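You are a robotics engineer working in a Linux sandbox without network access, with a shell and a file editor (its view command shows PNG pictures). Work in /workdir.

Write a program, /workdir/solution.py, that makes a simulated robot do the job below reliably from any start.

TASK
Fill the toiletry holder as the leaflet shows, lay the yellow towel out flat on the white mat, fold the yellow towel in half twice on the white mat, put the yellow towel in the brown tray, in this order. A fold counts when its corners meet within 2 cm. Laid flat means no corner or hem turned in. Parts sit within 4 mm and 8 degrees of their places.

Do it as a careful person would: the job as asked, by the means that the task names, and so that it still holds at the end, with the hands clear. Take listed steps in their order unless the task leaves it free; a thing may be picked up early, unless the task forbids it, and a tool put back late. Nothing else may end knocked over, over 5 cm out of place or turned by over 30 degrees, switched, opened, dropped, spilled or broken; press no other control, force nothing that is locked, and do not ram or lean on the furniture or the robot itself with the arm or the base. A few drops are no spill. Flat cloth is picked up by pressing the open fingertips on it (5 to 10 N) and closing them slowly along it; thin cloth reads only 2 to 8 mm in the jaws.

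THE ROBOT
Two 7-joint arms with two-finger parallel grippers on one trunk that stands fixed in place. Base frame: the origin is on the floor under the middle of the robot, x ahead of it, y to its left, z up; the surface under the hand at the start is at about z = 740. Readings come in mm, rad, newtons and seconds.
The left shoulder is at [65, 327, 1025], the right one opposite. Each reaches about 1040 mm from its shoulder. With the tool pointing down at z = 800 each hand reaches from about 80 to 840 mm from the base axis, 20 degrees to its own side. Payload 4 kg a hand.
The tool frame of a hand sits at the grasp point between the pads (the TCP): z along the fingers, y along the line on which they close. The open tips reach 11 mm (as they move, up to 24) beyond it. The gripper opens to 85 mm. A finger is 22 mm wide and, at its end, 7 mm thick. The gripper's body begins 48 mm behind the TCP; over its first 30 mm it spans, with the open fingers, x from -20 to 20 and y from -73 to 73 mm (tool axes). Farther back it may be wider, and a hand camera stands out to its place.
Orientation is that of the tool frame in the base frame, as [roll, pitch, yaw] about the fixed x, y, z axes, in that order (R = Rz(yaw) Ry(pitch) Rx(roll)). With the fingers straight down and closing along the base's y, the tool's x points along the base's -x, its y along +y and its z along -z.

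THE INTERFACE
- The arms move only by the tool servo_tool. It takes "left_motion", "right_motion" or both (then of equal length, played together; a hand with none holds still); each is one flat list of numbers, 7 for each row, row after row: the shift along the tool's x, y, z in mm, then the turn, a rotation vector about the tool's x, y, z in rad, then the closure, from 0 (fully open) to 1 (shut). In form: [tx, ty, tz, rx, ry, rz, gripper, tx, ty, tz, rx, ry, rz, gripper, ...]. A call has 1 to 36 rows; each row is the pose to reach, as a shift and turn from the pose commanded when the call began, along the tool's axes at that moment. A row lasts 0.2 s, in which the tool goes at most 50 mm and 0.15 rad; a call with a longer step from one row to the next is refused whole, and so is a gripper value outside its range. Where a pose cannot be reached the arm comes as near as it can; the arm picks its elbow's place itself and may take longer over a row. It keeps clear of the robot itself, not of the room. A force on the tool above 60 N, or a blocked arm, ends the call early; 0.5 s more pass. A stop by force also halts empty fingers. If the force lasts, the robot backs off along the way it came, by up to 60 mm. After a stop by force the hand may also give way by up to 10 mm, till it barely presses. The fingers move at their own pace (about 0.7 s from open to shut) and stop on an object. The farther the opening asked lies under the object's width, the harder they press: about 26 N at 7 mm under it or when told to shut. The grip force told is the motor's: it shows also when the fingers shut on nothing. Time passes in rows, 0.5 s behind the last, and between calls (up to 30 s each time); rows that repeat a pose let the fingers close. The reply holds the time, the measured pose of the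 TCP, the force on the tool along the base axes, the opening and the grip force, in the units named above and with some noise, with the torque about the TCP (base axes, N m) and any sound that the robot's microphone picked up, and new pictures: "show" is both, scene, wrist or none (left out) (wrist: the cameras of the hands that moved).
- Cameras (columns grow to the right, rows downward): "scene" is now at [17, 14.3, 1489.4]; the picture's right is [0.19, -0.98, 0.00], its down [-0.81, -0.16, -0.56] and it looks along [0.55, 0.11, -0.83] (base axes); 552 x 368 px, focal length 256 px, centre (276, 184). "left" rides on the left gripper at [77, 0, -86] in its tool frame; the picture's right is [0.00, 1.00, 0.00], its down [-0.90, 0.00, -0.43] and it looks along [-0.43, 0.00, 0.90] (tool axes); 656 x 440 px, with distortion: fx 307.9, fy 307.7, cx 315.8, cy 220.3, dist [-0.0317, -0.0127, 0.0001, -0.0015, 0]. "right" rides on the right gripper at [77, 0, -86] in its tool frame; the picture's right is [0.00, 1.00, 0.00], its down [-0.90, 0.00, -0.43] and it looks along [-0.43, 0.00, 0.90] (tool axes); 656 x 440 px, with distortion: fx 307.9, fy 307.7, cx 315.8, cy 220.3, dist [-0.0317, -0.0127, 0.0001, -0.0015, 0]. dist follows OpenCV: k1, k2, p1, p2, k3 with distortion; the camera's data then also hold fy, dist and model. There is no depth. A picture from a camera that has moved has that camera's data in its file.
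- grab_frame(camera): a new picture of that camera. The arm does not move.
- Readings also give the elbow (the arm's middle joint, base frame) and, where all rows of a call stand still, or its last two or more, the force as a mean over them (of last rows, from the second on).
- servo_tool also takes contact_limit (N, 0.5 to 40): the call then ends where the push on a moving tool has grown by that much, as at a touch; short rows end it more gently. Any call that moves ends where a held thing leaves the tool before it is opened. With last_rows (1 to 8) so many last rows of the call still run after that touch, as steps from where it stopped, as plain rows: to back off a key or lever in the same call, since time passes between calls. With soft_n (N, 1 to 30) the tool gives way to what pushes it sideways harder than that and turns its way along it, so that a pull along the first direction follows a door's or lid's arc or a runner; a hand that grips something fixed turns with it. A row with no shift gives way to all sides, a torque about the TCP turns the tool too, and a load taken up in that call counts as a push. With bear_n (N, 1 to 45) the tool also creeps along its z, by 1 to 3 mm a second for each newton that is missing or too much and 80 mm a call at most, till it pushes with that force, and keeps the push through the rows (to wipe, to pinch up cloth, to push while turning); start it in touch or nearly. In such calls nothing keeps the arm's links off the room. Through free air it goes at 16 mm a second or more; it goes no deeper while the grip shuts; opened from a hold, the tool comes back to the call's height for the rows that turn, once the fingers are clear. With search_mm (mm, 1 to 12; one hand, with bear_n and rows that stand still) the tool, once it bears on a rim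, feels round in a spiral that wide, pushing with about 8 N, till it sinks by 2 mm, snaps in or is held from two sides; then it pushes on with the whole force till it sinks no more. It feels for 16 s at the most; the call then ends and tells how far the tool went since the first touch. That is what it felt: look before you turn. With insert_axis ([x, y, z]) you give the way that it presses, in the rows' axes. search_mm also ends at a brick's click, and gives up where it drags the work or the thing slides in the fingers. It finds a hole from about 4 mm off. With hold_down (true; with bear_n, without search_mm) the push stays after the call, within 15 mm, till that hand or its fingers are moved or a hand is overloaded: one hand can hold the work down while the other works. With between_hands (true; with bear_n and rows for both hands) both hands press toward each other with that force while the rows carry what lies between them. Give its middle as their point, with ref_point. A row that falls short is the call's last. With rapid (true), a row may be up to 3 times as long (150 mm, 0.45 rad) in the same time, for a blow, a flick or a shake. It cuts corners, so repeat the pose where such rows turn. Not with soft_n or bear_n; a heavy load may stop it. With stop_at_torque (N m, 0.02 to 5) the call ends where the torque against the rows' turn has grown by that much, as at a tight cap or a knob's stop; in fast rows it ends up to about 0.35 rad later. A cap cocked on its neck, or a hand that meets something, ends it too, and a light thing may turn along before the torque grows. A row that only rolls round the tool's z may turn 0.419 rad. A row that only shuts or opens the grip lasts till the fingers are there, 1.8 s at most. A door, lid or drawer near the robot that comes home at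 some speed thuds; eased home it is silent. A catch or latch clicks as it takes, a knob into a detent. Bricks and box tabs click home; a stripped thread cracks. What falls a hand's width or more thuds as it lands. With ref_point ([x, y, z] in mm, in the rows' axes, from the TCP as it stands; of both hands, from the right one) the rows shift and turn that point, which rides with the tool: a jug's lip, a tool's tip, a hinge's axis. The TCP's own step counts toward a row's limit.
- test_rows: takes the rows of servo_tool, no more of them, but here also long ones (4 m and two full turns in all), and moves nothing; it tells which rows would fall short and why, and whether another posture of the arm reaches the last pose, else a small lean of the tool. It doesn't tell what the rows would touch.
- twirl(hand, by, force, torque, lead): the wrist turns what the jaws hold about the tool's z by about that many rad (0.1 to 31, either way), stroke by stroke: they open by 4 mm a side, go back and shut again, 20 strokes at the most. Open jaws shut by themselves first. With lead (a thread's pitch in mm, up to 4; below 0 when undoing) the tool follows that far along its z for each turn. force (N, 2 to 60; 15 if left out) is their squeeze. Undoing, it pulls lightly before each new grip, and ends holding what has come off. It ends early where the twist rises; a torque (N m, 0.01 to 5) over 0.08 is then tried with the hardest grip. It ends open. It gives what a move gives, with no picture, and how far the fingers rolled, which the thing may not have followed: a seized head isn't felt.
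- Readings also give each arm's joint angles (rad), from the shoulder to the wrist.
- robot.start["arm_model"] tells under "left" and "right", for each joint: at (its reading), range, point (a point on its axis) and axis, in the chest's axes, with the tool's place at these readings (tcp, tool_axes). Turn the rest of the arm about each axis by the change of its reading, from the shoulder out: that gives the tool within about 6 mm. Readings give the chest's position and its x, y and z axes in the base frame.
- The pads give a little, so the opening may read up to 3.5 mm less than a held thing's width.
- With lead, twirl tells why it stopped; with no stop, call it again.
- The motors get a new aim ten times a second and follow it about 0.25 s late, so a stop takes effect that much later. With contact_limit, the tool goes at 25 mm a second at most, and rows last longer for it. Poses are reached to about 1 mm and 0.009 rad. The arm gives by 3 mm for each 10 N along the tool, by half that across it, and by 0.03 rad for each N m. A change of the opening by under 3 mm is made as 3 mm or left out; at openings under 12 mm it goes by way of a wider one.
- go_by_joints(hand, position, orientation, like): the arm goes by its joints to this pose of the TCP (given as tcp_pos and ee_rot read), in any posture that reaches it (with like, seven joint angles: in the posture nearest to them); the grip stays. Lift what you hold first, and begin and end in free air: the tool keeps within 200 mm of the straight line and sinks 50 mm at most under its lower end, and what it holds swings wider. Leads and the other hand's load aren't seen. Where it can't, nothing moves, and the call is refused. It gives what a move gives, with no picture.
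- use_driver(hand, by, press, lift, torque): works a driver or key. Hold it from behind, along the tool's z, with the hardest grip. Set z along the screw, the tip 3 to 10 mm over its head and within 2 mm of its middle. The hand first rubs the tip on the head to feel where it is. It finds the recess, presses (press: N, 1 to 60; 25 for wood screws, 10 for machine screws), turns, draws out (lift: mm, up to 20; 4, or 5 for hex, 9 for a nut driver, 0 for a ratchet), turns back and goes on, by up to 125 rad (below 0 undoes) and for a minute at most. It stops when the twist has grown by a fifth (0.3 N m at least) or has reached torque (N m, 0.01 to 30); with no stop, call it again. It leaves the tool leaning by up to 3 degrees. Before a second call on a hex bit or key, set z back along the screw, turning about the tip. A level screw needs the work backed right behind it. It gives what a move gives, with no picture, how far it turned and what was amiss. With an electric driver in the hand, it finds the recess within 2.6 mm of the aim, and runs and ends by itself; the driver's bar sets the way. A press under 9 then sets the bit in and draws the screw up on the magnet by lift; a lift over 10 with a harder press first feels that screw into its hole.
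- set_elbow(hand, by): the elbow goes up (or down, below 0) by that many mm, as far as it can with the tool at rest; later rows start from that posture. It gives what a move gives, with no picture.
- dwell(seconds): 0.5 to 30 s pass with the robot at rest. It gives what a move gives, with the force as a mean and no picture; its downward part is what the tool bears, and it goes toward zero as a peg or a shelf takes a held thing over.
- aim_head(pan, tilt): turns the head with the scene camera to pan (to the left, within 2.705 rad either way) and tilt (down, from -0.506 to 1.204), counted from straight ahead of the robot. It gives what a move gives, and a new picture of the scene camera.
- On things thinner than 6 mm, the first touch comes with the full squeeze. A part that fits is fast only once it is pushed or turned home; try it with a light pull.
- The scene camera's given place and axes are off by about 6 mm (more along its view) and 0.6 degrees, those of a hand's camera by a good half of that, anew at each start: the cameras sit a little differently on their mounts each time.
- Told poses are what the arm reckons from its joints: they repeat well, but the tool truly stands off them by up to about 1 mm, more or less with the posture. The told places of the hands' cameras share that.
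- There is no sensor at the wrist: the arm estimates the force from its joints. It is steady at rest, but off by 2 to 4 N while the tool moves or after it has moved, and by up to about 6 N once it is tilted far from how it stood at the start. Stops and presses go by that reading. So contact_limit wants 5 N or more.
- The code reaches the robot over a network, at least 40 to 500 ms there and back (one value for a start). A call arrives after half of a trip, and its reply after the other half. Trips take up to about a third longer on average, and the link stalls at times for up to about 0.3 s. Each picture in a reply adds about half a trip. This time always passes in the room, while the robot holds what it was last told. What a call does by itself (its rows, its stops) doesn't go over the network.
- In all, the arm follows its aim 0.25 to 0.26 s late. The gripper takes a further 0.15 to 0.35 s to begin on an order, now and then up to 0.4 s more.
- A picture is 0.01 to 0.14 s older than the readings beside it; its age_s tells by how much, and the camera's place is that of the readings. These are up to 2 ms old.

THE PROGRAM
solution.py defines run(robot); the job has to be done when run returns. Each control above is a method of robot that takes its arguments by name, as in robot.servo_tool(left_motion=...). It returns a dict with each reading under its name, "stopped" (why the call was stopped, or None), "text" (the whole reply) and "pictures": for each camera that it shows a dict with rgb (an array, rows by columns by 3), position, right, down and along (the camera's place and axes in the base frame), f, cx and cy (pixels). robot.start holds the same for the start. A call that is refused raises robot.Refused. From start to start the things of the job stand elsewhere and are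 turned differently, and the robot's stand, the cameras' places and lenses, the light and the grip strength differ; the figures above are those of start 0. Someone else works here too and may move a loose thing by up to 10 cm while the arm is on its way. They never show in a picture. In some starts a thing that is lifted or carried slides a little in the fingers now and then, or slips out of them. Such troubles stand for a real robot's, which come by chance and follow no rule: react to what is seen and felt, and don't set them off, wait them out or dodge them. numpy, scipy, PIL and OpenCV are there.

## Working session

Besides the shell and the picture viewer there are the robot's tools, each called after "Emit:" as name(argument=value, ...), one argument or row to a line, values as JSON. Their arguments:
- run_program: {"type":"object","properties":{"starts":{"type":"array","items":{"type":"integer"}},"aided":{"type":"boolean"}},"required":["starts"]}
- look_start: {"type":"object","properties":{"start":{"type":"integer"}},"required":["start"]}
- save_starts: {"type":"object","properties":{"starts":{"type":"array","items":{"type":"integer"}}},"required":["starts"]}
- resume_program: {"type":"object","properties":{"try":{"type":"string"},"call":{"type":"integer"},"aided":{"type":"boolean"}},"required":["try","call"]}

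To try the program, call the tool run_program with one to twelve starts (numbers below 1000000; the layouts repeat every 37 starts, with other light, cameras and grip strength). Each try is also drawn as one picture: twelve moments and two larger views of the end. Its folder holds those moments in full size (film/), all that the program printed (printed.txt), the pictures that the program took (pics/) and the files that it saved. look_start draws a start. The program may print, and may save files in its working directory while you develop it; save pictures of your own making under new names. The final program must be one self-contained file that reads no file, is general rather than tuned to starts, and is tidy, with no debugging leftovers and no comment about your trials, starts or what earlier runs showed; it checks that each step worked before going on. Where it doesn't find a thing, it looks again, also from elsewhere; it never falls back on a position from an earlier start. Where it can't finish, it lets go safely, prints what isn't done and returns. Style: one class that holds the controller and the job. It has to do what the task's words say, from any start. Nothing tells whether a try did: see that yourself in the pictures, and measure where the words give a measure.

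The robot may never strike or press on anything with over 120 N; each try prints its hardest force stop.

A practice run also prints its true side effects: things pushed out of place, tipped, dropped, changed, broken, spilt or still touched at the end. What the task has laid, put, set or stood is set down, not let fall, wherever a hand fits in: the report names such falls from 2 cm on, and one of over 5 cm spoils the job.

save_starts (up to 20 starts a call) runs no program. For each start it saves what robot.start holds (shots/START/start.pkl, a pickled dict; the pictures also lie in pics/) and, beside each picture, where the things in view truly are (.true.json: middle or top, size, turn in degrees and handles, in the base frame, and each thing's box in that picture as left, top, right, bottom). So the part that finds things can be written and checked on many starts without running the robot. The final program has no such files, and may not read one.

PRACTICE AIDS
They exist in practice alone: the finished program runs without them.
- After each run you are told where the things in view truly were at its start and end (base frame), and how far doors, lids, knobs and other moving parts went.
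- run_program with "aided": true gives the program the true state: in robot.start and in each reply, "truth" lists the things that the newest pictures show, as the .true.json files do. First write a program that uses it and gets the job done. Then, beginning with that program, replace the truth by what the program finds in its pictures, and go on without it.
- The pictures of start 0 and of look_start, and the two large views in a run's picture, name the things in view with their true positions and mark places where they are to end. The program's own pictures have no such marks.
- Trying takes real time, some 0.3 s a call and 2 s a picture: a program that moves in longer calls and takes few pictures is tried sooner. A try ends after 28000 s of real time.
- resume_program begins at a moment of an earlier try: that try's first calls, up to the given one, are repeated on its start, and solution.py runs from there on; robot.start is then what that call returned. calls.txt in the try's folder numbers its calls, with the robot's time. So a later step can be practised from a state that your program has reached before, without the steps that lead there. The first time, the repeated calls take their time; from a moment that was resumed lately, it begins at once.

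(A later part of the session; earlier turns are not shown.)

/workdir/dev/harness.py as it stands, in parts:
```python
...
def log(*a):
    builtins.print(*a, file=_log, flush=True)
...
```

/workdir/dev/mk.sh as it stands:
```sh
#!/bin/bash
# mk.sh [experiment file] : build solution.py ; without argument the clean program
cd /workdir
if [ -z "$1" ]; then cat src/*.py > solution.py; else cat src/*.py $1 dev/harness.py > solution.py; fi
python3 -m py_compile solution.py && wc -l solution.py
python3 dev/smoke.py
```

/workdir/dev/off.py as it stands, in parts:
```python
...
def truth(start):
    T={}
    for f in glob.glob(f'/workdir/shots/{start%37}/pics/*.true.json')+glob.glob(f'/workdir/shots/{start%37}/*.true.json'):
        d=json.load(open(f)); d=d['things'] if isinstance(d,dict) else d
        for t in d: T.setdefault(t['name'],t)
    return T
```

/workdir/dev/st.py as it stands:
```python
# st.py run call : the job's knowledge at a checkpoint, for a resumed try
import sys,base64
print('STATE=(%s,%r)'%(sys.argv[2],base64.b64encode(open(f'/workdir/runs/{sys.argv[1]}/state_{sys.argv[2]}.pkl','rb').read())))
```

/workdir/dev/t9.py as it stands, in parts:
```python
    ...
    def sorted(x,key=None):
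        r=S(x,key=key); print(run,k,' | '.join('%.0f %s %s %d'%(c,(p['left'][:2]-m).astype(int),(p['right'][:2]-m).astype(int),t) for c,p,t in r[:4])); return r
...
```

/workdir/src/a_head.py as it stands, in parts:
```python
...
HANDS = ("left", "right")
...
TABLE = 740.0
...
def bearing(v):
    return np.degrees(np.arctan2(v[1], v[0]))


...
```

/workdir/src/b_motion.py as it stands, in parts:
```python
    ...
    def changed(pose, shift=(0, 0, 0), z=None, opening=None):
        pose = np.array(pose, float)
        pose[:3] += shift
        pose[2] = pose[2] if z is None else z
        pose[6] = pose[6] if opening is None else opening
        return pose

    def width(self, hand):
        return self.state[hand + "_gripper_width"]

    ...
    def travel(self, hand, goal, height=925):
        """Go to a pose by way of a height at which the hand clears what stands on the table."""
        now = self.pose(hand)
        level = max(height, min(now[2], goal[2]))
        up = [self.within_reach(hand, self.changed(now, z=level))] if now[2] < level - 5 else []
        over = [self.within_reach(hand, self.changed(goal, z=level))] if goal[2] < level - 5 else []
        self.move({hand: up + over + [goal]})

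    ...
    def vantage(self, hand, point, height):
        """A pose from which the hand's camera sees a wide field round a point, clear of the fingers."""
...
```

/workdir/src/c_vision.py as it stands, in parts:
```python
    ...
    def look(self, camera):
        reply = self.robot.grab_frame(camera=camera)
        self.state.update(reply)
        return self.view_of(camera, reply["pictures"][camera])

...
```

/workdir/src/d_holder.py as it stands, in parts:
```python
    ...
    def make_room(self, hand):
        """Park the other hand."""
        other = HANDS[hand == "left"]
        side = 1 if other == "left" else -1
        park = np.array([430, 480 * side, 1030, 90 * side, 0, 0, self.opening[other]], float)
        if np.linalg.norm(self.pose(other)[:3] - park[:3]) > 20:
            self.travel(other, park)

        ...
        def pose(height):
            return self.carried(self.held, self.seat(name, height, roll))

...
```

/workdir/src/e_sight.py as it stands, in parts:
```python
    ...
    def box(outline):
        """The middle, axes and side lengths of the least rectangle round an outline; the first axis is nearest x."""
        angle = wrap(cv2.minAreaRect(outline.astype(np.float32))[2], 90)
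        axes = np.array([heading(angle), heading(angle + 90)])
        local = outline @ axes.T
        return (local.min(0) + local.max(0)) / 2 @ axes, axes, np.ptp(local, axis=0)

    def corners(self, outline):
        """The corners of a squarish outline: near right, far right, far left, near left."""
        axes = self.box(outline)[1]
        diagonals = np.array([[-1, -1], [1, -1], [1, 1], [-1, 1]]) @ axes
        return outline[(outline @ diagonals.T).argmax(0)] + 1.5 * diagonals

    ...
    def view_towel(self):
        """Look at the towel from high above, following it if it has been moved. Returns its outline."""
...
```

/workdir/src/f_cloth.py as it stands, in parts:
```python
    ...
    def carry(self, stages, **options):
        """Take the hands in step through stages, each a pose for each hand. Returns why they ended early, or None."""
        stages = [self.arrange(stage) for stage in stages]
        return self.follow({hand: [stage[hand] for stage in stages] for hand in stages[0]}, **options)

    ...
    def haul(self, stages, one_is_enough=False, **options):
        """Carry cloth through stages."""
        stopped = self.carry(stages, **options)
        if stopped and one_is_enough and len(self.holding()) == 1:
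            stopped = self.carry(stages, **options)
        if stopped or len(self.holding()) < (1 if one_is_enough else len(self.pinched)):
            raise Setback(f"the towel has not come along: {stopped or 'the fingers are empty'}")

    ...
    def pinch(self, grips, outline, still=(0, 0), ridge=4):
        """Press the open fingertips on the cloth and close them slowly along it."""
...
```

Emit:
run_program(
  starts=[32,15,17,13,0,14,31,2,9,21,35,8],
  aided=true,
)

```text
start 32: the program ran to its end; ended at 465 s after 162 calls; force stops 0; side effects: none; picture: runs/086_start32/film.png
truly, at the start (base frame, mm): toiletry holder middle [420.0, 353.0, 754.0], turned -87.0 degrees; orange hair wash bottle middle [651.0, 363.0, 783.0], turned 106.0 degrees; green hair balm bottle middle [467.0, 553.0, 783.0], turned -112.0 degrees; blue shower gel bottle middle [577.0, 322.0, 783.0], turned -17.0 degrees; purple hand cream bottle middle [594.0, 498.0, 783.0], turned -144.0 degrees; red bath foam bottle middle [597.0, 423.0, 783.0], turned 147.0 degrees; pink soap bar middle [521.0, 348.0, 762.0], turned 90.0 degrees; yellow towel middle [431.0, -339.0, 752.0], its own corners [[353.0, -234.0, 743.0], [419.0, -512.0, 745.0], [502.0, -432.0, 743.0], [446.0, -172.0, 761.0]], 46% lying open; white mat top [530.0, 50.0, 742.0], turned -90.0 degrees; brown tray top [681.0, -248.0, 745.0], turned -87.0 degrees; brown tray middle [681.0, -248.0, 752.0], turned -87.0 degrees
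truly, at the end (base frame, mm): toiletry holder middle [420.0, 353.0, 754.0], turned -87.0 degrees; orange hair wash bottle middle [651.0, 363.0, 783.0], turned 106.0 degrees; green hair balm bottle middle [467.0, 553.0, 783.0], turned -112.0 degrees; blue shower gel bottle middle [577.0, 322.0, 783.0], turned -17.0 degrees; purple hand cream bottle middle [594.0, 498.0, 783.0], turned -144.0 degrees; red bath foam bottle middle [597.0, 423.0, 783.0], turned 147.0 degrees; pink soap bar middle [521.0, 348.0, 762.0], turned 90.0 degrees; yellow towel middle [474.0, -51.0, 750.0], its own corners [[610.0, -135.0, 747.0], [610.0, -131.0, 763.0], [352.0, -113.0, 749.0], [334.0, -113.0, 743.0]], 50% lying open; white mat top [530.0, 50.0, 742.0], turned -90.0 degrees; brown tray top [681.0, -248.0, 745.0], turned -87.0 degrees

start 15: the program ran to its end; ended at 416 s after 177 calls; force stops 0; side effects: none; picture: runs/086_start15/film.png
truly, at the start (base frame, mm): toiletry holder middle [428.0, 429.0, 754.0], turned -90.0 degrees; orange hair wash bottle middle [636.0, 419.0, 783.0], turned -100.0 degrees; green hair balm bottle middle [627.0, 528.0, 783.0], turned 58.0 degrees; blue shower gel bottle middle [472.0, 594.0, 783.0], turned -173.0 degrees; purple hand cream bottle middle [545.0, 438.0, 783.0], turned 58.0 degrees; red bath foam bottle middle [519.0, 645.0, 783.0], turned 0.0 degrees; pink soap bar middle [753.0, 546.0, 762.0], turned 63.0 degrees; yellow towel middle [434.0, -248.0, 752.0], its own corners [[364.0, -138.0, 743.0], [410.0, -420.0, 745.0], [498.0, -346.0, 743.0], [460.0, -83.0, 761.0]], 46% lying open; white mat top [530.0, 150.0, 742.0], turned -90.0 degrees; brown tray top [671.0, -190.0, 745.0], turned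 -94.0 degrees; brown tray middle [671.0, -190.0, 752.0], turned -94.0 degrees
truly, at the end (base frame, mm): toiletry holder middle [428.0, 429.0, 754.0], turned -90.0 degrees; orange hair wash bottle middle [636.0, 419.0, 783.0], turned -100.0 degrees; green hair balm bottle middle [627.0, 528.0, 783.0], turned 58.0 degrees; blue shower gel bottle middle [472.0, 594.0, 783.0], turned -173.0 degrees; purple hand cream bottle middle [545.0, 438.0, 783.0], turned 58.0 degrees; red bath foam bottle middle [519.0, 645.0, 783.0], turned 0.0 degrees; pink soap bar middle [753.0, 546.0, 762.0], turned 63.0 degrees; yellow towel middle [535.0, 66.0, 750.0], its own corners [[391.0, 3.0, 745.0], [438.0, 6.0, 745.0], [668.0, -10.0, 745.0], [669.0, -8.0, 758.0]], 51% lying open; white mat top [530.0, 150.0, 742.0], turned -90.0 degrees; brown tray top [671.0, -190.0, 745.0], turned -94.0 degrees

start 17: the program ran to its end; ended at 370 s after 153 calls; force stops 0; side effects: none; picture: runs/086_start17/film.png
truly, at the start (base frame, mm): toiletry holder middle [408.0, 340.0, 754.0], turned 101.0 degrees; orange hair wash bottle middle [768.0, 417.0, 783.0], turned 165.0 degrees; green hair balm bottle middle [563.0, 334.0, 783.0], turned -52.0 degrees; blue shower gel bottle middle [710.0, 455.0, 783.0], turned -148.0 degrees; purple hand cream bottle middle [595.0, 426.0, 783.0], turned -89.0 degrees; red bath foam bottle middle [646.0, 314.0, 783.0], turned 71.0 degrees; pink soap bar middle [529.0, 453.0, 762.0], turned -173.0 degrees; yellow towel middle [440.0, -339.0, 752.0], its own corners [[367.0, -231.0, 743.0], [421.0, -511.0, 745.0], [507.0, -435.0, 743.0], [462.0, -173.0, 761.0]], 46% lying open; white mat top [530.0, 50.0, 742.0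], turned -90.0 degrees; brown tray top [721.0, -252.0, 745.0], turned -80.0 degrees
truly, at the end (base frame, mm): toiletry holder middle [408.0, 340.0, 754.0], turned 101.0 degrees; orange hair wash bottle middle [768.0, 417.0, 783.0], turned 165.0 degrees; green hair balm bottle middle [563.0, 334.0, 783.0], turned -52.0 degrees; blue shower gel bottle middle [710.0, 455.0, 783.0], turned -148.0 degrees; purple hand cream bottle middle [595.0, 426.0, 783.0], turned -89.0 degrees; red bath foam bottle middle [646.0, 314.0, 783.0], turned 71.0 degrees; pink soap bar middle [529.0, 453.0, 762.0], turned -173.0 degrees; yellow towel middle [500.0, -51.0, 750.0], its own corners [[634.0, -124.0, 745.0], [643.0, -120.0, 764.0], [401.0, -129.0, 750.0], [382.0, -125.0, 745.0]], 49% lying open; white mat top [530.0, 50.0, 742.0], turned -90.0 degrees; brown tray top [721.0, -252.0, 745.0], turned -80.0 degrees

start 13: the program ran to its end; ended at 396 s after 157 calls; force stops 0; side effects: none; picture: runs/086_start13/film.png
truly, at the start (base frame, mm): toiletry holder middle [513.0, 407.0, 754.0], turned -98.0 degrees; orange hair wash bottle middle [641.0, 356.0, 783.0], turned 107.0 degrees; green hair balm bottle middle [819.0, 445.0, 783.0], turned -117.0 degrees; blue shower gel bottle middle [527.0, 554.0, 783.0], turned 61.0 degrees; purple hand cream bottle middle [691.0, 610.0, 783.0], turned 122.0 degrees; red bath foam bottle middle [675.0, 451.0, 783.0], turned 0.0 degrees; pink soap bar middle [750.0, 410.0, 762.0], turned -107.0 degrees; yellow towel middle [466.0, -288.0, 752.0], its own corners [[386.0, -184.0, 743.0], [458.0, -461.0, 745.0], [539.0, -379.0, 743.0], [477.0, -121.0, 761.0]], 45% lying open; white mat top [580.0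, 100.0, 742.0], turned -90.0 degrees; brown tray top [737.0, -224.0, 745.0], turned -90.0 degrees; brown tray middle [737.0, -224.0, 752.0], turned -90.0 degrees
truly, at the end (base frame, mm): toiletry holder middle [513.0, 407.0, 754.0], turned -98.0 degrees; orange hair wash bottle middle [641.0, 356.0, 783.0], turned 107.0 degrees; green hair balm bottle middle [819.0, 445.0, 783.0], turned -117.0 degrees; blue shower gel bottle middle [527.0, 554.0, 783.0], turned 61.0 degrees; purple hand cream bottle middle [691.0, 610.0, 783.0], turned 122.0 degrees; red bath foam bottle middle [675.0, 451.0, 783.0], turned 0.0 degrees; pink soap bar middle [750.0, 410.0, 762.0], turned -107.0 degrees; yellow towel middle [561.0, 15.0, 749.0], its own corners [[427.0, -57.0, 752.0], [426.0, -55.0, 745.0], [693.0, -61.0, 745.0], [697.0, -59.0, 759.0]], 51% lying open; white mat top [580.0, 100.0, 742.0], turned -90.0 degrees; brown tray top [737.0, -224.0, 745.0], turned -90.0 degrees

start 0: the program ran to its end; ended at 417 s after 160 calls; force stops 0; side effects: none; picture: runs/086_start0/film.png
truly, at the start (base frame, mm): toiletry holder middle [435.0, 549.0, 754.0], turned -17.0 degrees; orange hair wash bottle middle [586.0, 602.0, 783.0], turned -42.0 degrees; green hair balm bottle middle [634.0, 525.0, 783.0], turned -119.0 degrees; blue shower gel bottle middle [673.0, 648.0, 783.0], turned 15.0 degrees; purple hand cream bottle middle [402.0, 429.0, 783.0], turned 156.0 degrees; red bath foam bottle middle [633.0, 399.0, 783.0], turned 165.0 degrees; pink soap bar middle [487.0, 404.0, 762.0], turned -100.0 degrees; yellow towel middle [440.0, -202.0, 752.0], its own corners [[359.0, -99.0, 743.0], [433.0, -375.0, 745.0], [514.0, -292.0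, 743.0], [450.0, -35.0, 761.0]], 46% lying open; white mat top [530.0, 150.0, 742.0], turned -90.0 degrees; brown tray top [666.0, -171.0, 745.0], turned -71.0 degrees; brown tray middle [666.0, -171.0, 752.0], turned -71.0 degrees
truly, at the end (base frame, mm): toiletry holder middle [435.0, 549.0, 754.0], turned -17.0 degrees; orange hair wash bottle middle [586.0, 602.0, 783.0], turned -42.0 degrees; green hair balm bottle middle [634.0, 525.0, 783.0], turned -119.0 degrees; blue shower gel bottle middle [673.0, 648.0, 783.0], turned 15.0 degrees; purple hand cream bottle middle [402.0, 429.0, 783.0], turned 156.0 degrees; red bath foam bottle middle [633.0, 399.0, 783.0], turned 165.0 degrees; pink soap bar middle [487.0, 404.0, 762.0], turned -100.0 degrees; yellow towel middle [526.0, 65.0, 749.0], its own corners [[382.0, -1.0, 747.0], [391.0, 3.0, 745.0], [662.0, -9.0, 745.0], [658.0, -10.0, 762.0]], 51% lying open; white mat top [530.0, 150.0, 742.0], turned -90.0 degrees; brown tray top [666.0, -171.0, 745.0], turned -71.0 degrees

start 14: the program ran to its end; ended at 395 s after 161 calls; force stops 0; side effects: none; picture: runs/086_start14/film.png
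truly, at the start (base frame, mm): toiletry holder middle [523.0, 421.0, 754.0], turned -83.0 degrees; orange hair wash bottle middle [664.0, 458.0, 783.0], turned 113.0 degrees; green hair balm bottle middle [774.0, 403.0, 783.0], turned -7.0 degrees; blue shower gel bottle middle [744.0, 457.0, 783.0], turned -14.0 degrees; purple hand cream bottle middle [793.0, 348.0, 783.0], turned -65.0 degrees; red bath foam bottle middle [495.0, 559.0, 783.0], turned -20.0 degrees; pink soap bar middle [720.0, 566.0, 762.0], turned -152.0 degrees; yellow towel middle [531.0, -249.0, 752.0], its own corners [[454.0, -143.0, 743.0], [518.0, -422.0, 745.0], [601.0, -342.0, 743.0], [547.0, -83.0, 761.0]], 46% lying open; white mat top [630.0, 100.0, 742.0], turned -90.0 degrees; brown tray top [749.0, -209.0, 745.0], turned -86.0 degrees; brown tray middle [749.0, -209.0, 752.0], turned -86.0 degrees
truly, at the end (base frame, mm): toiletry holder middle [523.0, 421.0, 754.0], turned -83.0 degrees; orange hair wash bottle middle [664.0, 458.0, 783.0], turned 113.0 degrees; green hair balm bottle middle [774.0, 403.0, 783.0], turned -7.0 degrees; blue shower gel bottle middle [744.0, 457.0, 783.0], turned -14.0 degrees; purple hand cream bottle middle [793.0, 348.0, 783.0], turned -65.0 degrees; red bath foam bottle middle [495.0, 559.0, 783.0], turned -20.0 degrees; pink soap bar middle [720.0, 566.0, 762.0], turned -152.0 degrees; yellow towel middle [546.0, -12.0, 748.0], its own corners [[688.0, -98.0, 743.0], [664.0, -106.0, 766.0], [399.0, -38.0, 724.0], [414.0, -69.0, 727.0]], 52% lying open; white mat top [630.0, 100.0, 742.0], turned -90.0 degrees; brown tray top [749.0, -209.0, 745.0], turned -86.0 degrees

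start 31: the program ran to its end; ended at 337 s after 141 calls; force stops 0; side effects: none; picture: runs/086_start31/film.png
truly, at the start (base frame, mm): toiletry holder middle [421.0, 450.0, 754.0], turned 88.0 degrees; orange hair wash bottle middle [652.0, 483.0, 783.0], turned 30.0 degrees; green hair balm bottle middle [447.0, 311.0, 783.0], turned 169.0 degrees; blue shower gel bottle middle [588.0, 315.0, 783.0], turned 78.0 degrees; purple hand cream bottle middle [518.0, 296.0, 783.0], turned -21.0 degrees; red bath foam bottle middle [535.0, 473.0, 783.0], turned 136.0 degrees; pink soap bar middle [693.0, 332.0, 762.0], turned -28.0 degrees; yellow towel middle [422.0, -315.0, 752.0], its own corners [[344.0, -210.0, 743.0], [410.0, -488.0, 745.0], [493.0, -408.0, 743.0], [437.0, -148.0, 761.0]], 46% lying open; white mat top [530.0, 50.0, 742.0], turned -90.0 degrees; brown tray top [760.0, -255.0, 745.0], turned -81.0 degrees
truly, at the end (base frame, mm): toiletry holder middle [421.0, 450.0, 754.0], turned 88.0 degrees; orange hair wash bottle middle [652.0, 483.0, 783.0], turned 30.0 degrees; green hair balm bottle middle [447.0, 311.0, 783.0], turned 169.0 degrees; blue shower gel bottle middle [588.0, 315.0, 783.0], turned 78.0 degrees; purple hand cream bottle middle [518.0, 296.0, 783.0], turned -21.0 degrees; red bath foam bottle middle [535.0, 473.0, 783.0], turned 136.0 degrees; pink soap bar middle [693.0, 332.0, 762.0], turned -28.0 degrees; yellow towel middle [533.0, -20.0, 749.0], its own corners [[389.0, -91.0, 745.0], [666.0, -91.0, 745.0], [676.0, -92.0, 753.0], [403.0, -91.0, 761.0]], 52% lying open; white mat top [530.0, 50.0, 742.0], turned -90.0 degrees; brown tray top [760.0, -255.0, 745.0], turned -81.0 degrees

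start 2: the program ran to its end; ended at 440 s after 167 calls; force stops 0; side effects: none; picture: runs/086_start2/film.png
truly, at the start (base frame, mm): toiletry holder middle [404.0, 402.0, 754.0], turned -101.0 degrees; orange hair wash bottle middle [669.0, 343.0, 783.0], turned 16.0 degrees; green hair balm bottle middle [597.0, 391.0, 783.0], turned 157.0 degrees; blue shower gel bottle middle [451.0, 589.0, 783.0], turned 10.0 degrees; purple hand cream bottle middle [576.0, 561.0, 783.0], turned -25.0 degrees; red bath foam bottle middle [680.0, 470.0, 783.0], turned -89.0 degrees; pink soap bar middle [505.0, 535.0, 762.0], turned 165.0 degrees; yellow towel middle [424.0, -325.0, 752.0], its own corners [[338.0, -226.0, 743.0], [426.0, -498.0, 745.0], [502.0, -411.0, 743.0], [425.0, -158.0, 761.0]], 46% lying open; white mat top [530.0, 100.0, 742.0], turned -90.0 degrees; brown tray top [691.0, -243.0, 745.0], turned -59.0 degrees; toiletry leaflet middle [881.0, 290.0, 873.0], turned -104.0 degrees
truly, at the end (base frame, mm): toiletry holder middle [404.0, 402.0, 754.0], turned -101.0 degrees; orange hair wash bottle middle [669.0, 343.0, 783.0], turned 16.0 degrees; green hair balm bottle middle [597.0, 391.0, 783.0], turned 157.0 degrees; blue shower gel bottle middle [451.0, 589.0, 783.0], turned 10.0 degrees; purple hand cream bottle middle [576.0, 561.0, 783.0], turned -25.0 degrees; red bath foam bottle middle [680.0, 470.0, 783.0], turned -89.0 degrees; pink soap bar middle [505.0, 535.0, 762.0], turned 165.0 degrees; yellow towel middle [531.0, 15.0, 749.0], its own corners [[407.0, -64.0, 750.0], [390.0, -58.0, 753.0], [664.0, -54.0, 745.0], [670.0, -51.0, 763.0]], 51% lying open; white mat top [530.0, 100.0, 742.0], turned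 -90.0 degrees; brown tray top [691.0, -243.0, 745.0], turned -59.0 degrees

start 9: the program ran to its end; ended at 414 s after 146 calls; force stops 0; side effects: none; picture: runs/086_start9/film.png
truly, at the start (base frame, mm): toiletry holder middle [418.0, 437.0, 754.0], turned -96.0 degrees; orange hair wash bottle middle [522.0, 516.0, 783.0], turned 142.0 degrees; green hair balm bottle middle [669.0, 502.0, 783.0], turned 115.0 degrees; blue shower gel bottle middle [594.0, 389.0, 783.0], turned 134.0 degrees; purple hand cream bottle middle [441.0, 615.0, 783.0], turned -1.0 degrees; red bath foam bottle middle [586.0, 517.0, 783.0], turned -130.0 degrees; pink soap bar middle [681.0, 389.0, 762.0], turned -74.0 degrees; yellow towel middle [425.0, -203.0, 752.0], its own corners [[352.0, -94.0, 743.0], [405.0, -375.0, 745.0], [492.0, -299.0, 743.0], [447.0, -37.0, 761.0]], 46% lying open; white mat top [530.0, 150.0, 742.0], turned -90.0 degrees; brown tray top [666.0, -206.0, 745.0], turned -78.0 degrees
truly, at the end (base frame, mm): toiletry holder middle [418.0, 437.0, 754.0], turned -96.0 degrees; orange hair wash bottle middle [522.0, 516.0, 783.0], turned 142.0 degrees; green hair balm bottle middle [669.0, 502.0, 783.0], turned 115.0 degrees; blue shower gel bottle middle [594.0, 389.0, 783.0], turned 134.0 degrees; purple hand cream bottle middle [441.0, 615.0, 783.0], turned -1.0 degrees; red bath foam bottle middle [586.0, 517.0, 783.0], turned -130.0 degrees; pink soap bar middle [681.0, 389.0, 762.0], turned -74.0 degrees; yellow towel middle [538.0, 74.0, 749.0], its own corners [[388.0, 7.0, 745.0], [672.0, 5.0, 745.0], [681.0, 4.0, 753.0], [403.0, 6.0, 759.0]], 53% lying open; white mat top [530.0, 150.0, 742.0], turned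 -90.0 degrees; brown tray top [666.0, -206.0, 745.0], turned -78.0 degrees

start 21: the program ran to its end; ended at 381 s after 147 calls; force stops 0; side effects: none; picture: runs/086_start21/film.png
truly, at the start (base frame, mm): toiletry holder middle [472.0, 393.0, 754.0], turned -96.0 degrees; orange hair wash bottle middle [641.0, 417.0, 783.0], turned -169.0 degrees; green hair balm bottle middle [615.0, 336.0, 783.0], turned 86.0 degrees; blue shower gel bottle middle [605.0, 508.0, 783.0], turned -123.0 degrees; purple hand cream bottle middle [739.0, 406.0, 783.0], turned 136.0 degrees; red bath foam bottle middle [695.0, 338.0, 783.0], turned -13.0 degrees; pink soap bar middle [395.0, 562.0, 762.0], turned -61.0 degrees; yellow towel middle [431.0, -338.0, 752.0], its own corners [[345.0, -239.0, 743.0], [433.0, -511.0, 745.0], [509.0, -424.0, 743.0], [432.0, -171.0, 761.0]], 46% lying open; white mat top [530.0, 100.0, 742.0], turned -90.0 degrees; brown tray top [672.0, -241.0, 745.0], turned -99.0 degrees; brown tray middle [672.0, -241.0, 752.0], turned -99.0 degrees
truly, at the end (base frame, mm): toiletry holder middle [472.0, 393.0, 754.0], turned -96.0 degrees; orange hair wash bottle middle [641.0, 417.0, 783.0], turned -169.0 degrees; green hair balm bottle middle [615.0, 336.0, 783.0], turned 86.0 degrees; blue shower gel bottle middle [605.0, 508.0, 783.0], turned -123.0 degrees; purple hand cream bottle middle [739.0, 406.0, 783.0], turned 136.0 degrees; red bath foam bottle middle [695.0, 338.0, 783.0], turned -13.0 degrees; pink soap bar middle [395.0, 562.0, 762.0], turned -61.0 degrees; yellow towel middle [533.0, 20.0, 748.0], its own corners [[375.0, -45.0, 745.0], [665.0, -56.0, 745.0], [674.0, -56.0, 753.0], [393.0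, -46.0, 755.0]], 53% lying open; white mat top [530.0, 100.0, 742.0], turned -90.0 degrees; brown tray top [672.0, -241.0, 745.0], turned -99.0 degrees

start 35: the program ran to its end; ended at 345 s after 137 calls; force stops 0; side effects: none; picture: runs/086_start35/film.png
truly, at the start (base frame, mm): toiletry holder middle [425.0, 440.0, 754.0], turned -99.0 degrees; orange hair wash bottle middle [548.0, 530.0, 783.0], turned 176.0 degrees; green hair balm bottle middle [608.0, 460.0, 783.0], turned 1.0 degrees; blue shower gel bottle middle [584.0, 343.0, 783.0], turned -89.0 degrees; purple hand cream bottle middle [529.0, 325.0, 783.0], turned -92.0 degrees; red bath foam bottle middle [665.0, 367.0, 783.0], turned 81.0 degrees; pink soap bar middle [675.0, 496.0, 762.0], turned -179.0 degrees; yellow towel middle [433.0, -266.0, 752.0], its own corners [[343.0, -170.0, 743.0], [442.0, -439.0, 745.0], [514.0, -349.0, 743.0], [428.0, -99.0, 761.0]], 46% lying open; white mat top [530.0, 100.0, 742.0], turned -90.0 degrees; brown tray top [657.0, -218.0, 745.0], turned -81.0 degrees; brown tray middle [657.0, -218.0, 752.0], turned -81.0 degrees
truly, at the end (base frame, mm): toiletry holder middle [425.0, 440.0, 754.0], turned -99.0 degrees; orange hair wash bottle middle [548.0, 530.0, 783.0], turned 176.0 degrees; green hair balm bottle middle [608.0, 460.0, 783.0], turned 1.0 degrees; blue shower gel bottle middle [584.0, 343.0, 783.0], turned -89.0 degrees; purple hand cream bottle middle [529.0, 325.0, 783.0], turned -92.0 degrees; red bath foam bottle middle [665.0, 367.0, 783.0], turned 81.0 degrees; pink soap bar middle [675.0, 496.0, 762.0], turned -179.0 degrees; yellow towel middle [540.0, 28.0, 749.0], its own corners [[402.0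, -44.0, 746.0], [673.0, -38.0, 745.0], [686.0, -38.0, 750.0], [439.0, -29.0, 750.0]], 52% lying open; white mat top [530.0, 100.0, 742.0], turned -90.0 degrees; brown tray top [657.0, -218.0, 745.0], turned -81.0 degrees

start 8: the program ran to its end; ended at 444 s after 193 calls; force stops 0; side effects: none; picture: runs/086_start8/film.png
truly, at the start (base frame, mm): toiletry holder middle [527.0, 390.0, 754.0], turned -89.0 degrees; orange hair wash bottle middle [679.0, 474.0, 783.0], turned 176.0 degrees; green hair balm bottle middle [790.0, 437.0, 783.0], turned -39.0 degrees; blue shower gel bottle middle [728.0, 362.0, 783.0], turned -169.0 degrees; purple hand cream bottle middle [483.0, 523.0, 783.0], turned -46.0 degrees; red bath foam bottle middle [658.0, 397.0, 783.0], turned -168.0 degrees; pink soap bar middle [667.0, 322.0, 762.0], turned -55.0 degrees; yellow towel middle [524.0, -274.0, 752.0], its own corners [[444.0, -170.0, 743.0], [515.0, -447.0, 745.0], [597.0, -365.0, 743.0], [536.0, -107.0, 761.0]], 45% lying open; white mat top [630.0, 100.0, 742.0], turned -90.0 degrees; brown tray top [757.0, -203.0, 745.0], turned -91.0 degrees
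truly, at the end (base frame, mm): toiletry holder middle [527.0, 390.0, 754.0], turned -89.0 degrees; orange hair wash bottle middle [679.0, 474.0, 783.0], turned 176.0 degrees; green hair balm bottle middle [790.0, 437.0, 783.0], turned -39.0 degrees; blue shower gel bottle middle [728.0, 362.0, 783.0], turned -169.0 degrees; purple hand cream bottle middle [483.0, 523.0, 783.0], turned -46.0 degrees; red bath foam bottle middle [658.0, 397.0, 783.0], turned -168.0 degrees; pink soap bar middle [667.0, 322.0, 762.0], turned -55.0 degrees; yellow towel middle [601.0, 11.0, 749.0], its own corners [[463.0, -48.0, 753.0], [455.0, -49.0, 749.0], [728.0, -71.0, 745.0], [735.0, -69.0, 761.0]], 52% lying open; white mat top [630.0, 100.0, 742.0], turned -90.0 degrees; brown tray top [757.0, -203.0, 745.0], turned -91.0 degrees
```

```bash
cd /workdir; grep -H PIN runs/086*/log.txt | sed -E 's/runs.086_start([0-9]+).log.txt: +PIN/\1/; s/, /,/g; s/\[\[/ /g; s/\]\]//g; s/\],\[/ ; /g' | sort -k3,3 -k2,2 | awk '{print}' ; grep -h SAY runs/086*/log.txt | sort | uniq -c
```

```text
17 k1 v0 Nb3 w 8.1 8.1 7.8 z6 pre  -14,-9,5 ; -10,-17,16 shut  -3,-10,-3 ; -5,-17,9 air  -2,-9,-3 ; -5,-16,9
31 k2 v0 Nb0 w 6.0 4.8 4.4 z6 pre  -13,-9,8 ; -14,-8,16 shut  -2,-7,5 ; -4,-3,24 air  -2,-7,5 ; -4,-3,24
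0 k3 v0 Nb1 w 9.3 9.3 9.3 z7 pre  -14,-9,6 ; -7,-16,15 shut  -2,-7,5 ; 1,-8,18 air  -2,-7,4 ; 0,-8,17
2 k3 v0 Nb1 w 8.2 7.0 6.6 z8 pre  -14,-9,5 ; 0,-17,16 shut  -3,-6,-4 ; -1,-20,8 air  -2,-7,-4 ; 0,-20,8
35 k3 v0 Nb0 w 7.0 7.0 7.0 z6 pre  -13,-9,11 ; -12,-7,20 shut  -4,-2,17 ; -4,-10,24 air  -4,-1,17 ; -3,-10,23
8 k3 v0 Nb1 w 5.5 3.9 3.9 z6 pre  -13,-9,5 ; -13,-11,13 shut  -2,-5,-1 ; -3,-11,3 air  -42,-14,-26 ; -2,-11,3
21 k4 v0 Nb0 w 12.2 12.2 11.9 z6 pre  -14,-9,21 ; -16,-9,31 shut  0,-7,-3 ; -3,-9,-2 air  0,-7,-3 ; -3,-10,-2
9 k4 v0 Nb0 w 8.7 8.7 8.4 z7 pre  -13,-9,6 ; -14,-7,13 shut  -3,-8,-2 ; -4,-7,7 air  -3,-8,-1 ; -4,-7,7
15 k5 v0 Nb1 w 5.9 4.5 3.8 z6 pre  -13,-9,7 ; -12,-12,14 shut  -1,-6,3 ; -2,-15,4 air  -1,-6,3 ; -2,-15,4
32 k5 v0 Nb3 w 8.6 6.1 4.7 z7 pre  -13,-9,4 ; -13,-3,19 shut  -5,-9,13 ; -2,1,19 air  -4,-9,12 ; -2,1,18
14 k6 v0 Nb3 w 5.6 4.0 4.0 z8 pre  -14,-9,5 ; -33,15,1 shut  -1,-9,2 ; -34,1,9 air  -1,-10,2 ; -31,-1,7
13 k7 v0 Nb1 w 8.2 7.5 7.5 z6 pre  -14,-9,5 ; -15,-10,12 shut  -2,-10,-2 ; -4,-12,6 air  -2,-10,-2 ; -3,-12,6
15 k0 v1 Nb1 w 5.6 3.8 3.5 z7 pre  -14,-9,5 ; 0,-11,18 shut  -2,-9,3 ; 0,-14,9 air  -1,-9,3 ; -2,-14,9
32 k0 v1 Nb3 w 7.2 4.3 3.6 z6 pre  -13,-9,5 ; -3,-7,21 shut  -3,-7,-3 ; -2,-5,9 air  -44,-8,-30 ; -1,-6,9
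14 k1 v1 Nb3 w 14.0 13.6 4.4 z4 pre  -13,-9,3 ; 1,-9,12 shut  -4,-3,11 ; 1,-11,14 air  -2,-3,10 ; -1,-10,12
13 k2 v1 Nb1 w 5.4 4.1 4.1 z8 pre  -13,-9,7 ; 9,-20,11 shut  -2,-8,10 ; -2,-20,7 air  -2,-7,10 ; -2,-19,7
17 k4 v1 Nb3 w 21.7 21.1 0.0 z5 pre  -13,-9,6 ; 13,-19,10 shut  -8,-8,0 ; 2,-17,-2 air  -34,-12,-24 ; -13,-23,-22
31 k5 v1 Nb0 w 6.4 5.6 5.6 z6 pre  -14,-9,5 ; 4,-11,14 shut  -1,-9,-2 ; 0,-13,10 air  -1,-8,-2 ; 0,-12,9
0 k6 v1 Nb1 w 9.6 9.6 8.1 z7 pre  -14,-9,5 ; -18,-22,9 shut  -1,-12,-3 ; -3,-21,0 air  0,-11,-3 ; -2,-22,0
2 k6 v1 Nb1 w 7.4 5.9 4.7 z7 pre  -14,-9,9 ; 15,-22,11 shut  -3,-7,6 ; 2,-18,-4 air  -3,-7,6 ; 1,-19,-10
35 k6 v1 Nb0 w 8.1 8.1 7.8 z6 pre  -13,-9,5 ; 23,-1,7 shut  -3,-5,-1 ; 9,3,-3 air  -2,-5,-2 ; 6,6,-10
8 k6 v1 Nb1 w 5.1 4.3 3.9 z8 pre  -14,-9,9 ; 5,-13,10 shut  -5,-7,17 ; -1,-13,8 air  -4,-7,17 ; -2,-13,8
21 k7 v1 Nb0 w 5.9 4.5 3.8 z6 pre  -13,-9,5 ; -17,-5,14 shut  -2,-8,-3 ; -4,-2,24 air  -42,-11,-30 ; -3,-2,24
9 k7 v1 Nb0 w 7.2 6.4 6.1 z6 pre  -14,-9,5 ; 2,-7,12 shut  -2,-9,-2 ; 0,-12,12 air  -2,-9,-2 ; -1,-12,12
31 k0 v2 Nb0 w 6.0 3.6 2.8 z10 pre  -13,-9,5 ; 2,-6,20 shut  -1,-8,-1 ; -3,-10,4 air  -1,-9,0 ; -3,-10,6
0 k1 v2 Nb1 w 5.5 4.3 4.3 z7 pre  -14,-9,8 ; -2,-16,16 shut  -3,-10,4 ; -3,-16,9 air  -3,-10,4 ; -3,-16,9
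2 k1 v2 Nb1 w 6.6 6.2 6.2 z9 pre  -14,-9,5 ; 0,-16,19 shut  -2,-8,-5 ; -5,-17,8 air  -2,-8,-5 ; -5,-17,8
35 k1 v2 Nb0 w 5.9 4.4 4.4 z9 pre  -13,-9,18 ; -1,-9,20 shut  -6,-9,15 ; -3,-13,9 air  -6,-9,14 ; -3,-12,8
8 k1 v2 Nb1 w 3.9 3.9 3.9 z7 pre  -13,-9,6 ; -11,-16,17 shut  -2,-10,-2 ; -6,-16,10 air  -1,-10,-2 ; -6,-16,10
21 k2 v2 Nb0 w 6.6 5.6 5.6 z7 pre  -13,-9,15 ; -13,-11,23 shut  -6,-8,14 ; -8,-11,24 air  -6,-8,14 ; -8,-11,24
9 k2 v2 Nb0 w 6.4 5.5 5.2 z7 pre  -14,-9,13 ; -12,-9,22 shut  -6,-10,12 ; -7,-8,23 air  -6,-10,12 ; -8,-9,23
15 k3 v2 Nb1 w 5.6 3.8 3.8 z8 pre  -14,-9,5 ; -11,-16,16 shut  -1,-9,-1 ; -6,-16,14 air  -1,-9,-1 ; -6,-15,15
32 k3 v2 Nb3 w 11.5 11.5 6.1 z5 pre  -13,-9,7 ; -11,-7,13 shut  -6,-7,5 ; -6,-6,11 air  -5,-7,7 ; -4,-5,12
14 k4 v2 Nb3 w 8.8 8.8 4.4 z5 pre  -14,-9,6 ; -15,-2,18 shut  -3,-9,0 ; -6,-2,11 air  -2,-8,4 ; -5,-3,11
13 k5 v2 Nb1 w 6.5 4.8 4.8 z7 pre  -13,-9,5 ; -10,-15,14 shut  -1,-10,-3 ; -8,-17,20 air  -1,-9,-3 ; -8,-17,20
17 k7 v2 Nb3 w 2.8 2.5 2.5 z13 pre  -14,-9,6 ; 12,-19,11 shut  -2,-6,6 ; 11,-17,-3 air  -2,-7,5 ; 10,-16,-6
13 k0 v3 Nb1 w 13.6 3.1 3.1 z8 pre  -9,-9,5 ; 3,-12,20 shut  -1,-10,-1 ; -1,-13,4 air  -1,-9,0 ; -2,-14,6
17 k2 v3 Nb3 w 4.0 3.7 3.1 z6 pre  -10,-9,5 ; -3,-17,14 shut  -1,-7,-2 ; -1,-14,9 air  -1,-7,-2 ; -2,-14,9
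31 k3 v3 Nb0 w 6.8 6.8 6.8 z7 pre  -10,-9,15 ; -25,-2,25 shut  2,-9,-4 ; -14,-3,-4 air  0,-9,-4 ; -11,-4,-13
0 k4 v3 Nb1 w 9.3 9.3 8.1 z7 pre  -9,-9,7 ; -10,-14,16 shut  -2,-8,-2 ; 1,-13,12 air  -1,-8,-3 ; 0,-11,15
2 k4 v3 Nb1 w 5.9 3.1 2.7 z7 pre  -9,-9,5 ; 6,-17,15 shut  -2,-3,-1 ; -1,-18,-2 air  -2,-3,-1 ; 0,-18,-1
35 k4 v3 Nb0 w 5.9 5.9 4.4 z7 pre  -10,-9,20 ; -6,-14,25 shut  -3,-12,7 ; -2,-15,16 air  -2,-12,7 ; -2,-14,16
8 k4 v3 Nb1 w 4.7 4.7 4.3 z7 pre  -9,-9,10 ; 4,-13,14 shut  -3,-9,0 ; 1,-11,-4 air  -2,-9,0 ; 1,-11,-4
21 k5 v3 Nb0 w 11.5 11.5 11.5 z6 pre  -10,-9,12 ; -20,-5,20 shut  0,-11,-1 ; -3,-5,0 air  -1,-11,-1 ; -3,-5,0
9 k5 v3 Nb0 w 10.7 10.7 8.4 z6 pre  -9,-9,6 ; -10,-6,16 shut  -5,-9,-3 ; -6,-6,7 air  -5,-9,-6 ; -5,-6,6
15 k6 v3 Nb1 w 5.2 3.8 3.8 z8 pre  -10,-9,6 ; -8,-15,12 shut  0,-9,-1 ; -2,-6,16 air  -1,-10,-1 ; -2,-6,16
32 k6 v3 Nb3 w 7.9 5.8 3.2 z6 pre  -9,-9,6 ; -9,1,19 shut  0,-7,0 ; -4,3,16 air  -1,-7,0 ; -3,3,16
14 k7 v3 Nb3 w 6.4 4.0 3.2 z3 pre  -9,-9,-9 ; -29,16,-9 shut  -1,-11,-2 ; -26,8,4 air  -1,-10,-3 ; -28,4,4
21 k0 v4 Nb0 w 5.6 4.5 4.5 z7 pre  -13,-9,5 ; 1,-6,21 shut  -1,-9,3 ; -1,-11,10 air  -1,-10,3 ; -1,-11,11
9 k0 v4 Nb0 w 5.5 3.5 3.5 z7 pre  -13,-9,5 ; -2,-4,21 shut  -2,-10,0 ; -3,-9,13 air  -1,-10,0 ; -2,-9,12
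15 k1 v4 Nb1 w 5.6 4.5 3.8 z10 pre  -14,-9,9 ; -7,-15,17 shut  -3,-7,10 ; -2,-16,14 air  -2,-7,10 ; -2,-16,14
32 k1 v4 Nb3 w 5.8 4.0 3.6 z7 pre  -13,-9,4 ; 16,-12,13 shut  -2,-7,9 ; 1,-12,-3 air  -2,-7,9 ; 7,-11,-6
14 k2 v4 Nb3 w 6.0 6.0 6.0 z7 pre  -14,-9,8 ; -10,-9,16 shut  -4,-4,15 ; -3,-9,25 air  -4,-4,15 ; -4,-9,26
13 k3 v4 Nb1 w 5.4 4.4 4.4 z7 pre  -14,-9,6 ; -6,-18,11 shut  -2,-7,7 ; -2,-19,15 air  -2,-8,8 ; -2,-19,15
17 k5 v4 Nb3 w 5.9 4.7 4.0 z8 pre  -13,-9,6 ; 12,-20,10 shut  -1,-6,6 ; -1,-19,-4 air  -1,-6,5 ; 0,-17,-6
31 k6 v4 Nb0 w 6.8 7.2 6.8 z6 pre  -14,-9,5 ; 1,-11,18 shut  -2,-10,-1 ; 0,-13,11 air  -1,-10,-1 ; 0,-13,11
0 k7 v4 Nb1 w 8.4 8.4 8.4 z8 pre  -14,-9,5 ; -19,-18,7 shut  -1,-10,-3 ; -2,-19,-4 air  0,-11,-3 ; -2,-20,-4
2 k7 v4 Nb1 w 7.0 6.2 6.2 z8 pre  -14,-9,10 ; 10,-19,10 shut  -4,-5,14 ; 0,-19,-2 air  -3,-5,14 ; 1,-19,-2
35 k7 v4 Nb0 w 8.1 8.1 7.8 z8 pre  -14,-9,7 ; 24,3,11 shut  -3,-8,-2 ; 9,4,-3 air  -3,-9,-2 ; 8,6,-10
8 k7 v4 Nb1 w 5.9 3.9 3.9 z9 pre  -13,-9,9 ; 0,-9,12 shut  -4,-7,17 ; -2,-9,12 air  -5,-7,17 ; -1,-9,11
17 k0 v5 Nb3 w 6.8 6.8 5.9 z7 pre  -20,-9,5 ; -2,-16,19 shut  -2,-8,-1 ; -1,-21,15 air  -1,-8,-2 ; -1,-21,15
31 k1 v5 Nb0 w 8.4 7.6 7.2 z6 pre  -19,-9,8 ; -20,-9,18 shut  -3,-8,3 ; -3,-8,10 air  -3,-9,4 ; -4,-8,11
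0 k2 v5 Nb1 w 9.3 9.3 8.7 z7 pre  -20,-9,7 ; -12,-18,12 shut  -4,-8,3 ; -6,-17,15 air  -3,-9,2 ; -6,-17,14
2 k2 v5 Nb1 w 7.0 7.4 7.0 z8 pre  -20,-9,5 ; -5,-18,15 shut  -3,-8,1 ; -3,-19,23 air  -3,-8,0 ; -2,-19,23
35 k2 v5 Nb0 w 5.9 5.9 4.8 z6 pre  -19,-9,7 ; -9,-11,17 shut  -4,-10,13 ; -3,-9,22 air  -3,-11,12 ; -3,-9,22
8 k2 v5 Nb1 w 7.4 7.4 7.4 z7 pre  -19,-9,7 ; -20,-17,15 shut  -4,-9,4 ; -4,-18,9 air  -4,-9,4 ; -4,-18,10
21 k3 v5 Nb0 w 9.1 7.7 7.7 z6 pre  -20,-9,13 ; -21,-9,22 shut  -4,-3,17 ; -5,7,28 air  -4,-3,18 ; -4,7,29
9 k3 v5 Nb0 w 11.3 11.3 10.7 z6 pre  -19,-9,6 ; -23,-9,18 shut  -2,-9,-2 ; -5,-9,2 air  -2,-9,-2 ; -5,-8,2
15 k4 v5 Nb1 w 7.7 7.3 6.6 z7 pre  -20,-9,10 ; -17,-17,23 shut  -4,-7,5 ; -4,-18,12 air  -3,-7,4 ; -4,-18,12
32 k4 v5 Nb3 w 24.1 24.1 7.9 z4 pre  -19,-9,8 ; -19,-6,14 shut  -11,-7,5 ; -4,3,21 air  -3,-6,7 ; -5,8,24
14 k5 v5 Nb3 w 14.4 14.0 8.4 z4 pre  -20,-9,12 ; -36,9,19 shut  -5,-9,1 ; -20,8,-2 air  -3,-10,3 ; -6,7,-13
13 k6 v5 Nb1 w 7.1 7.1 7.1 z6 pre  -19,-9,5 ; -16,-15,14 shut  -3,-9,3 ; -5,-14,15 air  -2,-9,3 ; -4,-14,16
14 k0 v6 Nb3 w 5.2 4.0 3.6 z7 pre  -22,-9,5 ; -14,-6,19 shut  -12,-5,-4 ; -1,-6,0 air  -42,-12,-34 ; 0,-6,0
13 k1 v6 Nb1 w 5.4 3.7 3.7 z9 pre  -22,-9,8 ; -18,-17,14 shut  -4,-11,-6 ; -1,-17,-6 air  -46,-16,-32 ; -1,-16,-6
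17 k3 v6 Nb3 w 4.3 4.3 4.0 z8 pre  -21,-9,6 ; -14,-15,18 shut  -12,-9,-5 ; -1,-15,-4 air  -39,-15,-35 ; 0,-15,-4
31 k4 v6 Nb0 w 3.6 1.6 1.6 z8 pre  -21,-9,5 ; -36,-3,11 shut  -7,-10,-5 ; -21,-7,4 air  -57,-14,-36 ; -21,0,-20
0 k5 v6 Nb1 w 6.7 6.7 6.7 z9 pre  -22,-9,6 ; -20,-17,15 shut  -13,-11,-6 ; -2,-16,-6 air  -6,-6,-18 ; -3,-17,-6
2 k5 v6 Nb1 w 5.9 4.3 4.3 z9 pre  -22,-9,10 ; -16,-17,12 shut  -7,-12,-6 ; -1,-17,-5 air  -39,-16,-31 ; -1,-17,-5
35 k5 v6 Nb0 w 4.1 4.1 4.1 z8 pre  -21,-9,12 ; -22,-12,24 shut  -10,-10,-5 ; -12,-13,-3 air  -48,-18,-35 ; -7,-8,-17
8 k5 v6 Nb1 w 5.1 3.9 3.9 z8 pre  -22,-9,10 ; -15,-11,13 shut  -7,-9,-5 ; -1,-12,-1 air  -43,-12,-30 ; -2,-12,-1
21 k6 v6 Nb0 w 6.3 4.9 4.5 z9 pre  -22,-9,8 ; -28,-3,16 shut  -10,-6,-6 ; -16,-2,-3 air  -7,-7,-16 ; -13,-2,-11
9 k6 v6 Nb0 w 4.3 4.1 3.5 z8 pre  -22,-9,5 ; -19,-7,16 shut  -8,-10,-5 ; -6,-8,-3 air  -45,-13,-36 ; -13,-4,-6
15 k7 v6 Nb1 w 6.6 6.6 6.3 z10 pre  -21,-9,8 ; -20,-13,21 shut  -12,-9,-7 ; -8,-15,-7 air  -3,-5,-21 ; -10,-10,-14
32 k7 v6 Nb3 w 6.1 4.3 3.6 z7 pre  -21,-9,5 ; -32,2,17 shut  -10,-9,-4 ; -17,1,0 air  -36,-16,-34 ; -2,5,-21
0 k0 v7 Nb1 w 6.1 4.9 4.9 z8 pre  -13,-20,5 ; 0,-23,19 shut  -3,-17,8 ; -2,-22,12 air  -3,-17,8 ; -2,-23,12
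2 k0 v7 Nb1 w 6.2 6.2 5.9 z9 pre  -13,-20,6 ; -2,-23,19 shut  -2,-19,-4 ; 1,-21,12 air  -2,-19,-3 ; -3,-21,14
35 k0 v7 Nb0 w 6.3 6.3 6.3 z9 pre  -14,-20,6 ; 4,-20,21 shut  -5,-17,14 ; 1,-23,10 air  -4,-17,14 ; 2,-23,10
8 k0 v7 Nb1 w 5.5 4.3 3.9 z10 pre  -13,-20,6 ; -8,-20,19 shut  -3,-18,4 ; -1,-23,11 air  -3,-17,4 ; -2,-23,10
21 k1 v7 Nb0 w 7.7 7.3 6.6 z8 pre  -13,-20,10 ; -9,-21,18 shut  -3,-15,16 ; -1,-18,22 air  -3,-15,16 ; -1,-18,22
9 k1 v7 Nb0 w 6.7 6.7 6.1 z8 pre  -14,-20,10 ; -8,-20,18 shut  -5,-20,13 ; -3,-19,22 air  -4,-20,13 ; -2,-18,22
15 k2 v7 Nb1 w 8.0 4.9 4.5 z9 pre  -13,-20,5 ; -11,-29,16 shut  -2,-21,4 ; -4,-22,22 air  -2,-21,4 ; -4,-22,23
32 k2 v7 Nb3 w 25.6 25.6 4.7 z5 pre  -14,-20,9 ; 2,-18,11 shut  -12,-19,10 ; 0,-18,10 air  -3,-15,11 ; -1,-15,12
14 k3 v7 Nb3 w 7.2 6.8 6.8 z7 pre  -14,-20,7 ; -13,-16,20 shut  -4,-18,13 ; -3,-15,25 air  -4,-18,13 ; -3,-15,25
13 k4 v7 Nb1 w 6.8 6.8 6.5 z8 pre  -14,-20,5 ; -8,-25,12 shut  -3,-18,-1 ; -5,-25,21 air  -2,-19,0 ; -5,-26,22
17 k6 v7 Nb3 w 7.1 7.1 6.8 z9 pre  -13,-20,7 ; 12,-31,8 shut  -2,-18,3 ; -2,-30,-1 air  -2,-17,4 ; 8,-28,1
31 k7 v7 Nb0 w 7.6 7.6 7.2 z7 pre  -13,-20,5 ; 2,-22,18 shut  -4,-21,0 ; 1,-21,13 air  -3,-20,-1 ; 1,-21,13
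```

```bash
cd /workdir; cat > dev/x_d.py <<'E'
TRACE=[]
def TT(j): return np.array(j.robot.truth['yellow towel']['own_corners'])
def fold_mid(j,outline,off=-8,bite=60,inset=28,LAY=((125,140,0),(100,118,0),(60,82,0),(22,48,0),(-2,28,0)),level=20):
    T=TT(j); o=np.argsort(T[:,0]); N=sorted(o[:2],key=lambda i:-T[i,2]); F=sorted(o[2:],key=lambda i:T[i,2]); ORD=N+F
    middle,(way,side),(length,width)=j.box(outline)
    def say(tag):
        T=TT(j)[ORD]; p=j.pose('right')
        log('  TRC',tag.ljust(6),'w%4.1f %4.1f z%3.0f'%(j.width('left'),j.width('right'),p[2]-740),'F%2.0f'%j.state['right_ft_force'][2],np.c_[(T[:,:2]-p[:2])@np.array([way,side]).T,T[:,2]-740].round().astype(int).tolist())
    def stage(s,z,lean=0,opening=0.0):
        return {hand: np.array([*(middle+s*way+k*(width/2-inset)*side),TABLE+z,bearing(way)+90*k,*(lean*way-12*k*side),opening]) for hand,k in zip(HANDS,(1,-1))}
    log('  PRE',np.c_[(T[ORD,:2]-middle)@np.array([way,side]).T,T[ORD,2]-740].round().astype(int).tolist(),'box',length.round(),width.round())
    j.pinch(stage(off,8,0,bite),outline,ridge=8); say('pinch')
    j.haul([stage(off+10,50),stage(off+50,110),stage(*LAY[0])],step=18,rest=2); say('hang')
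    j.haul([stage(*p) for p in LAY[1:]],step=14); say('laid')
    s=LAY[-1][0]
    j.carry([stage(s-4,level)],step=4)
    for openings in ((14,22,30),(40,50,60,70,80)):
        j.carry([stage(s-4-(opening-8)/2,level,0,opening) for opening in openings],rest=2); say('open')
    j.carry([stage(s-40,level+25,0,80)],step=5)
    j.carry([{hand: j.changed(j.pose(hand), z=900) for hand in HANDS}])
    T=TT(j)[ORD]; log('  END',((T[1:,:2]-T[0,:2])@np.array([way,side]).T).round().astype(int).tolist(),(T[:,2]-740).astype(int).tolist(),'max %.0f'%np.linalg.norm(T[:,None,:2]-T[:,:2],axis=2).max())
    j.towel=middle+(s+35)*way
def main(j):
    o=j.view_towel(); fold_mid(j,o); o=j.view_towel()
    j.make_room('right'); j.travel('right',j.vantage('right',j.corners(o)[1],930),830); j.look('right')
E
python3 dev/st.py 063_start2 77 > /tmp/st.py; dev/mk.sh "/tmp/st.py dev/x_d.py"
```

```text
1506 solution.py
smoke ok: servo_tool
```

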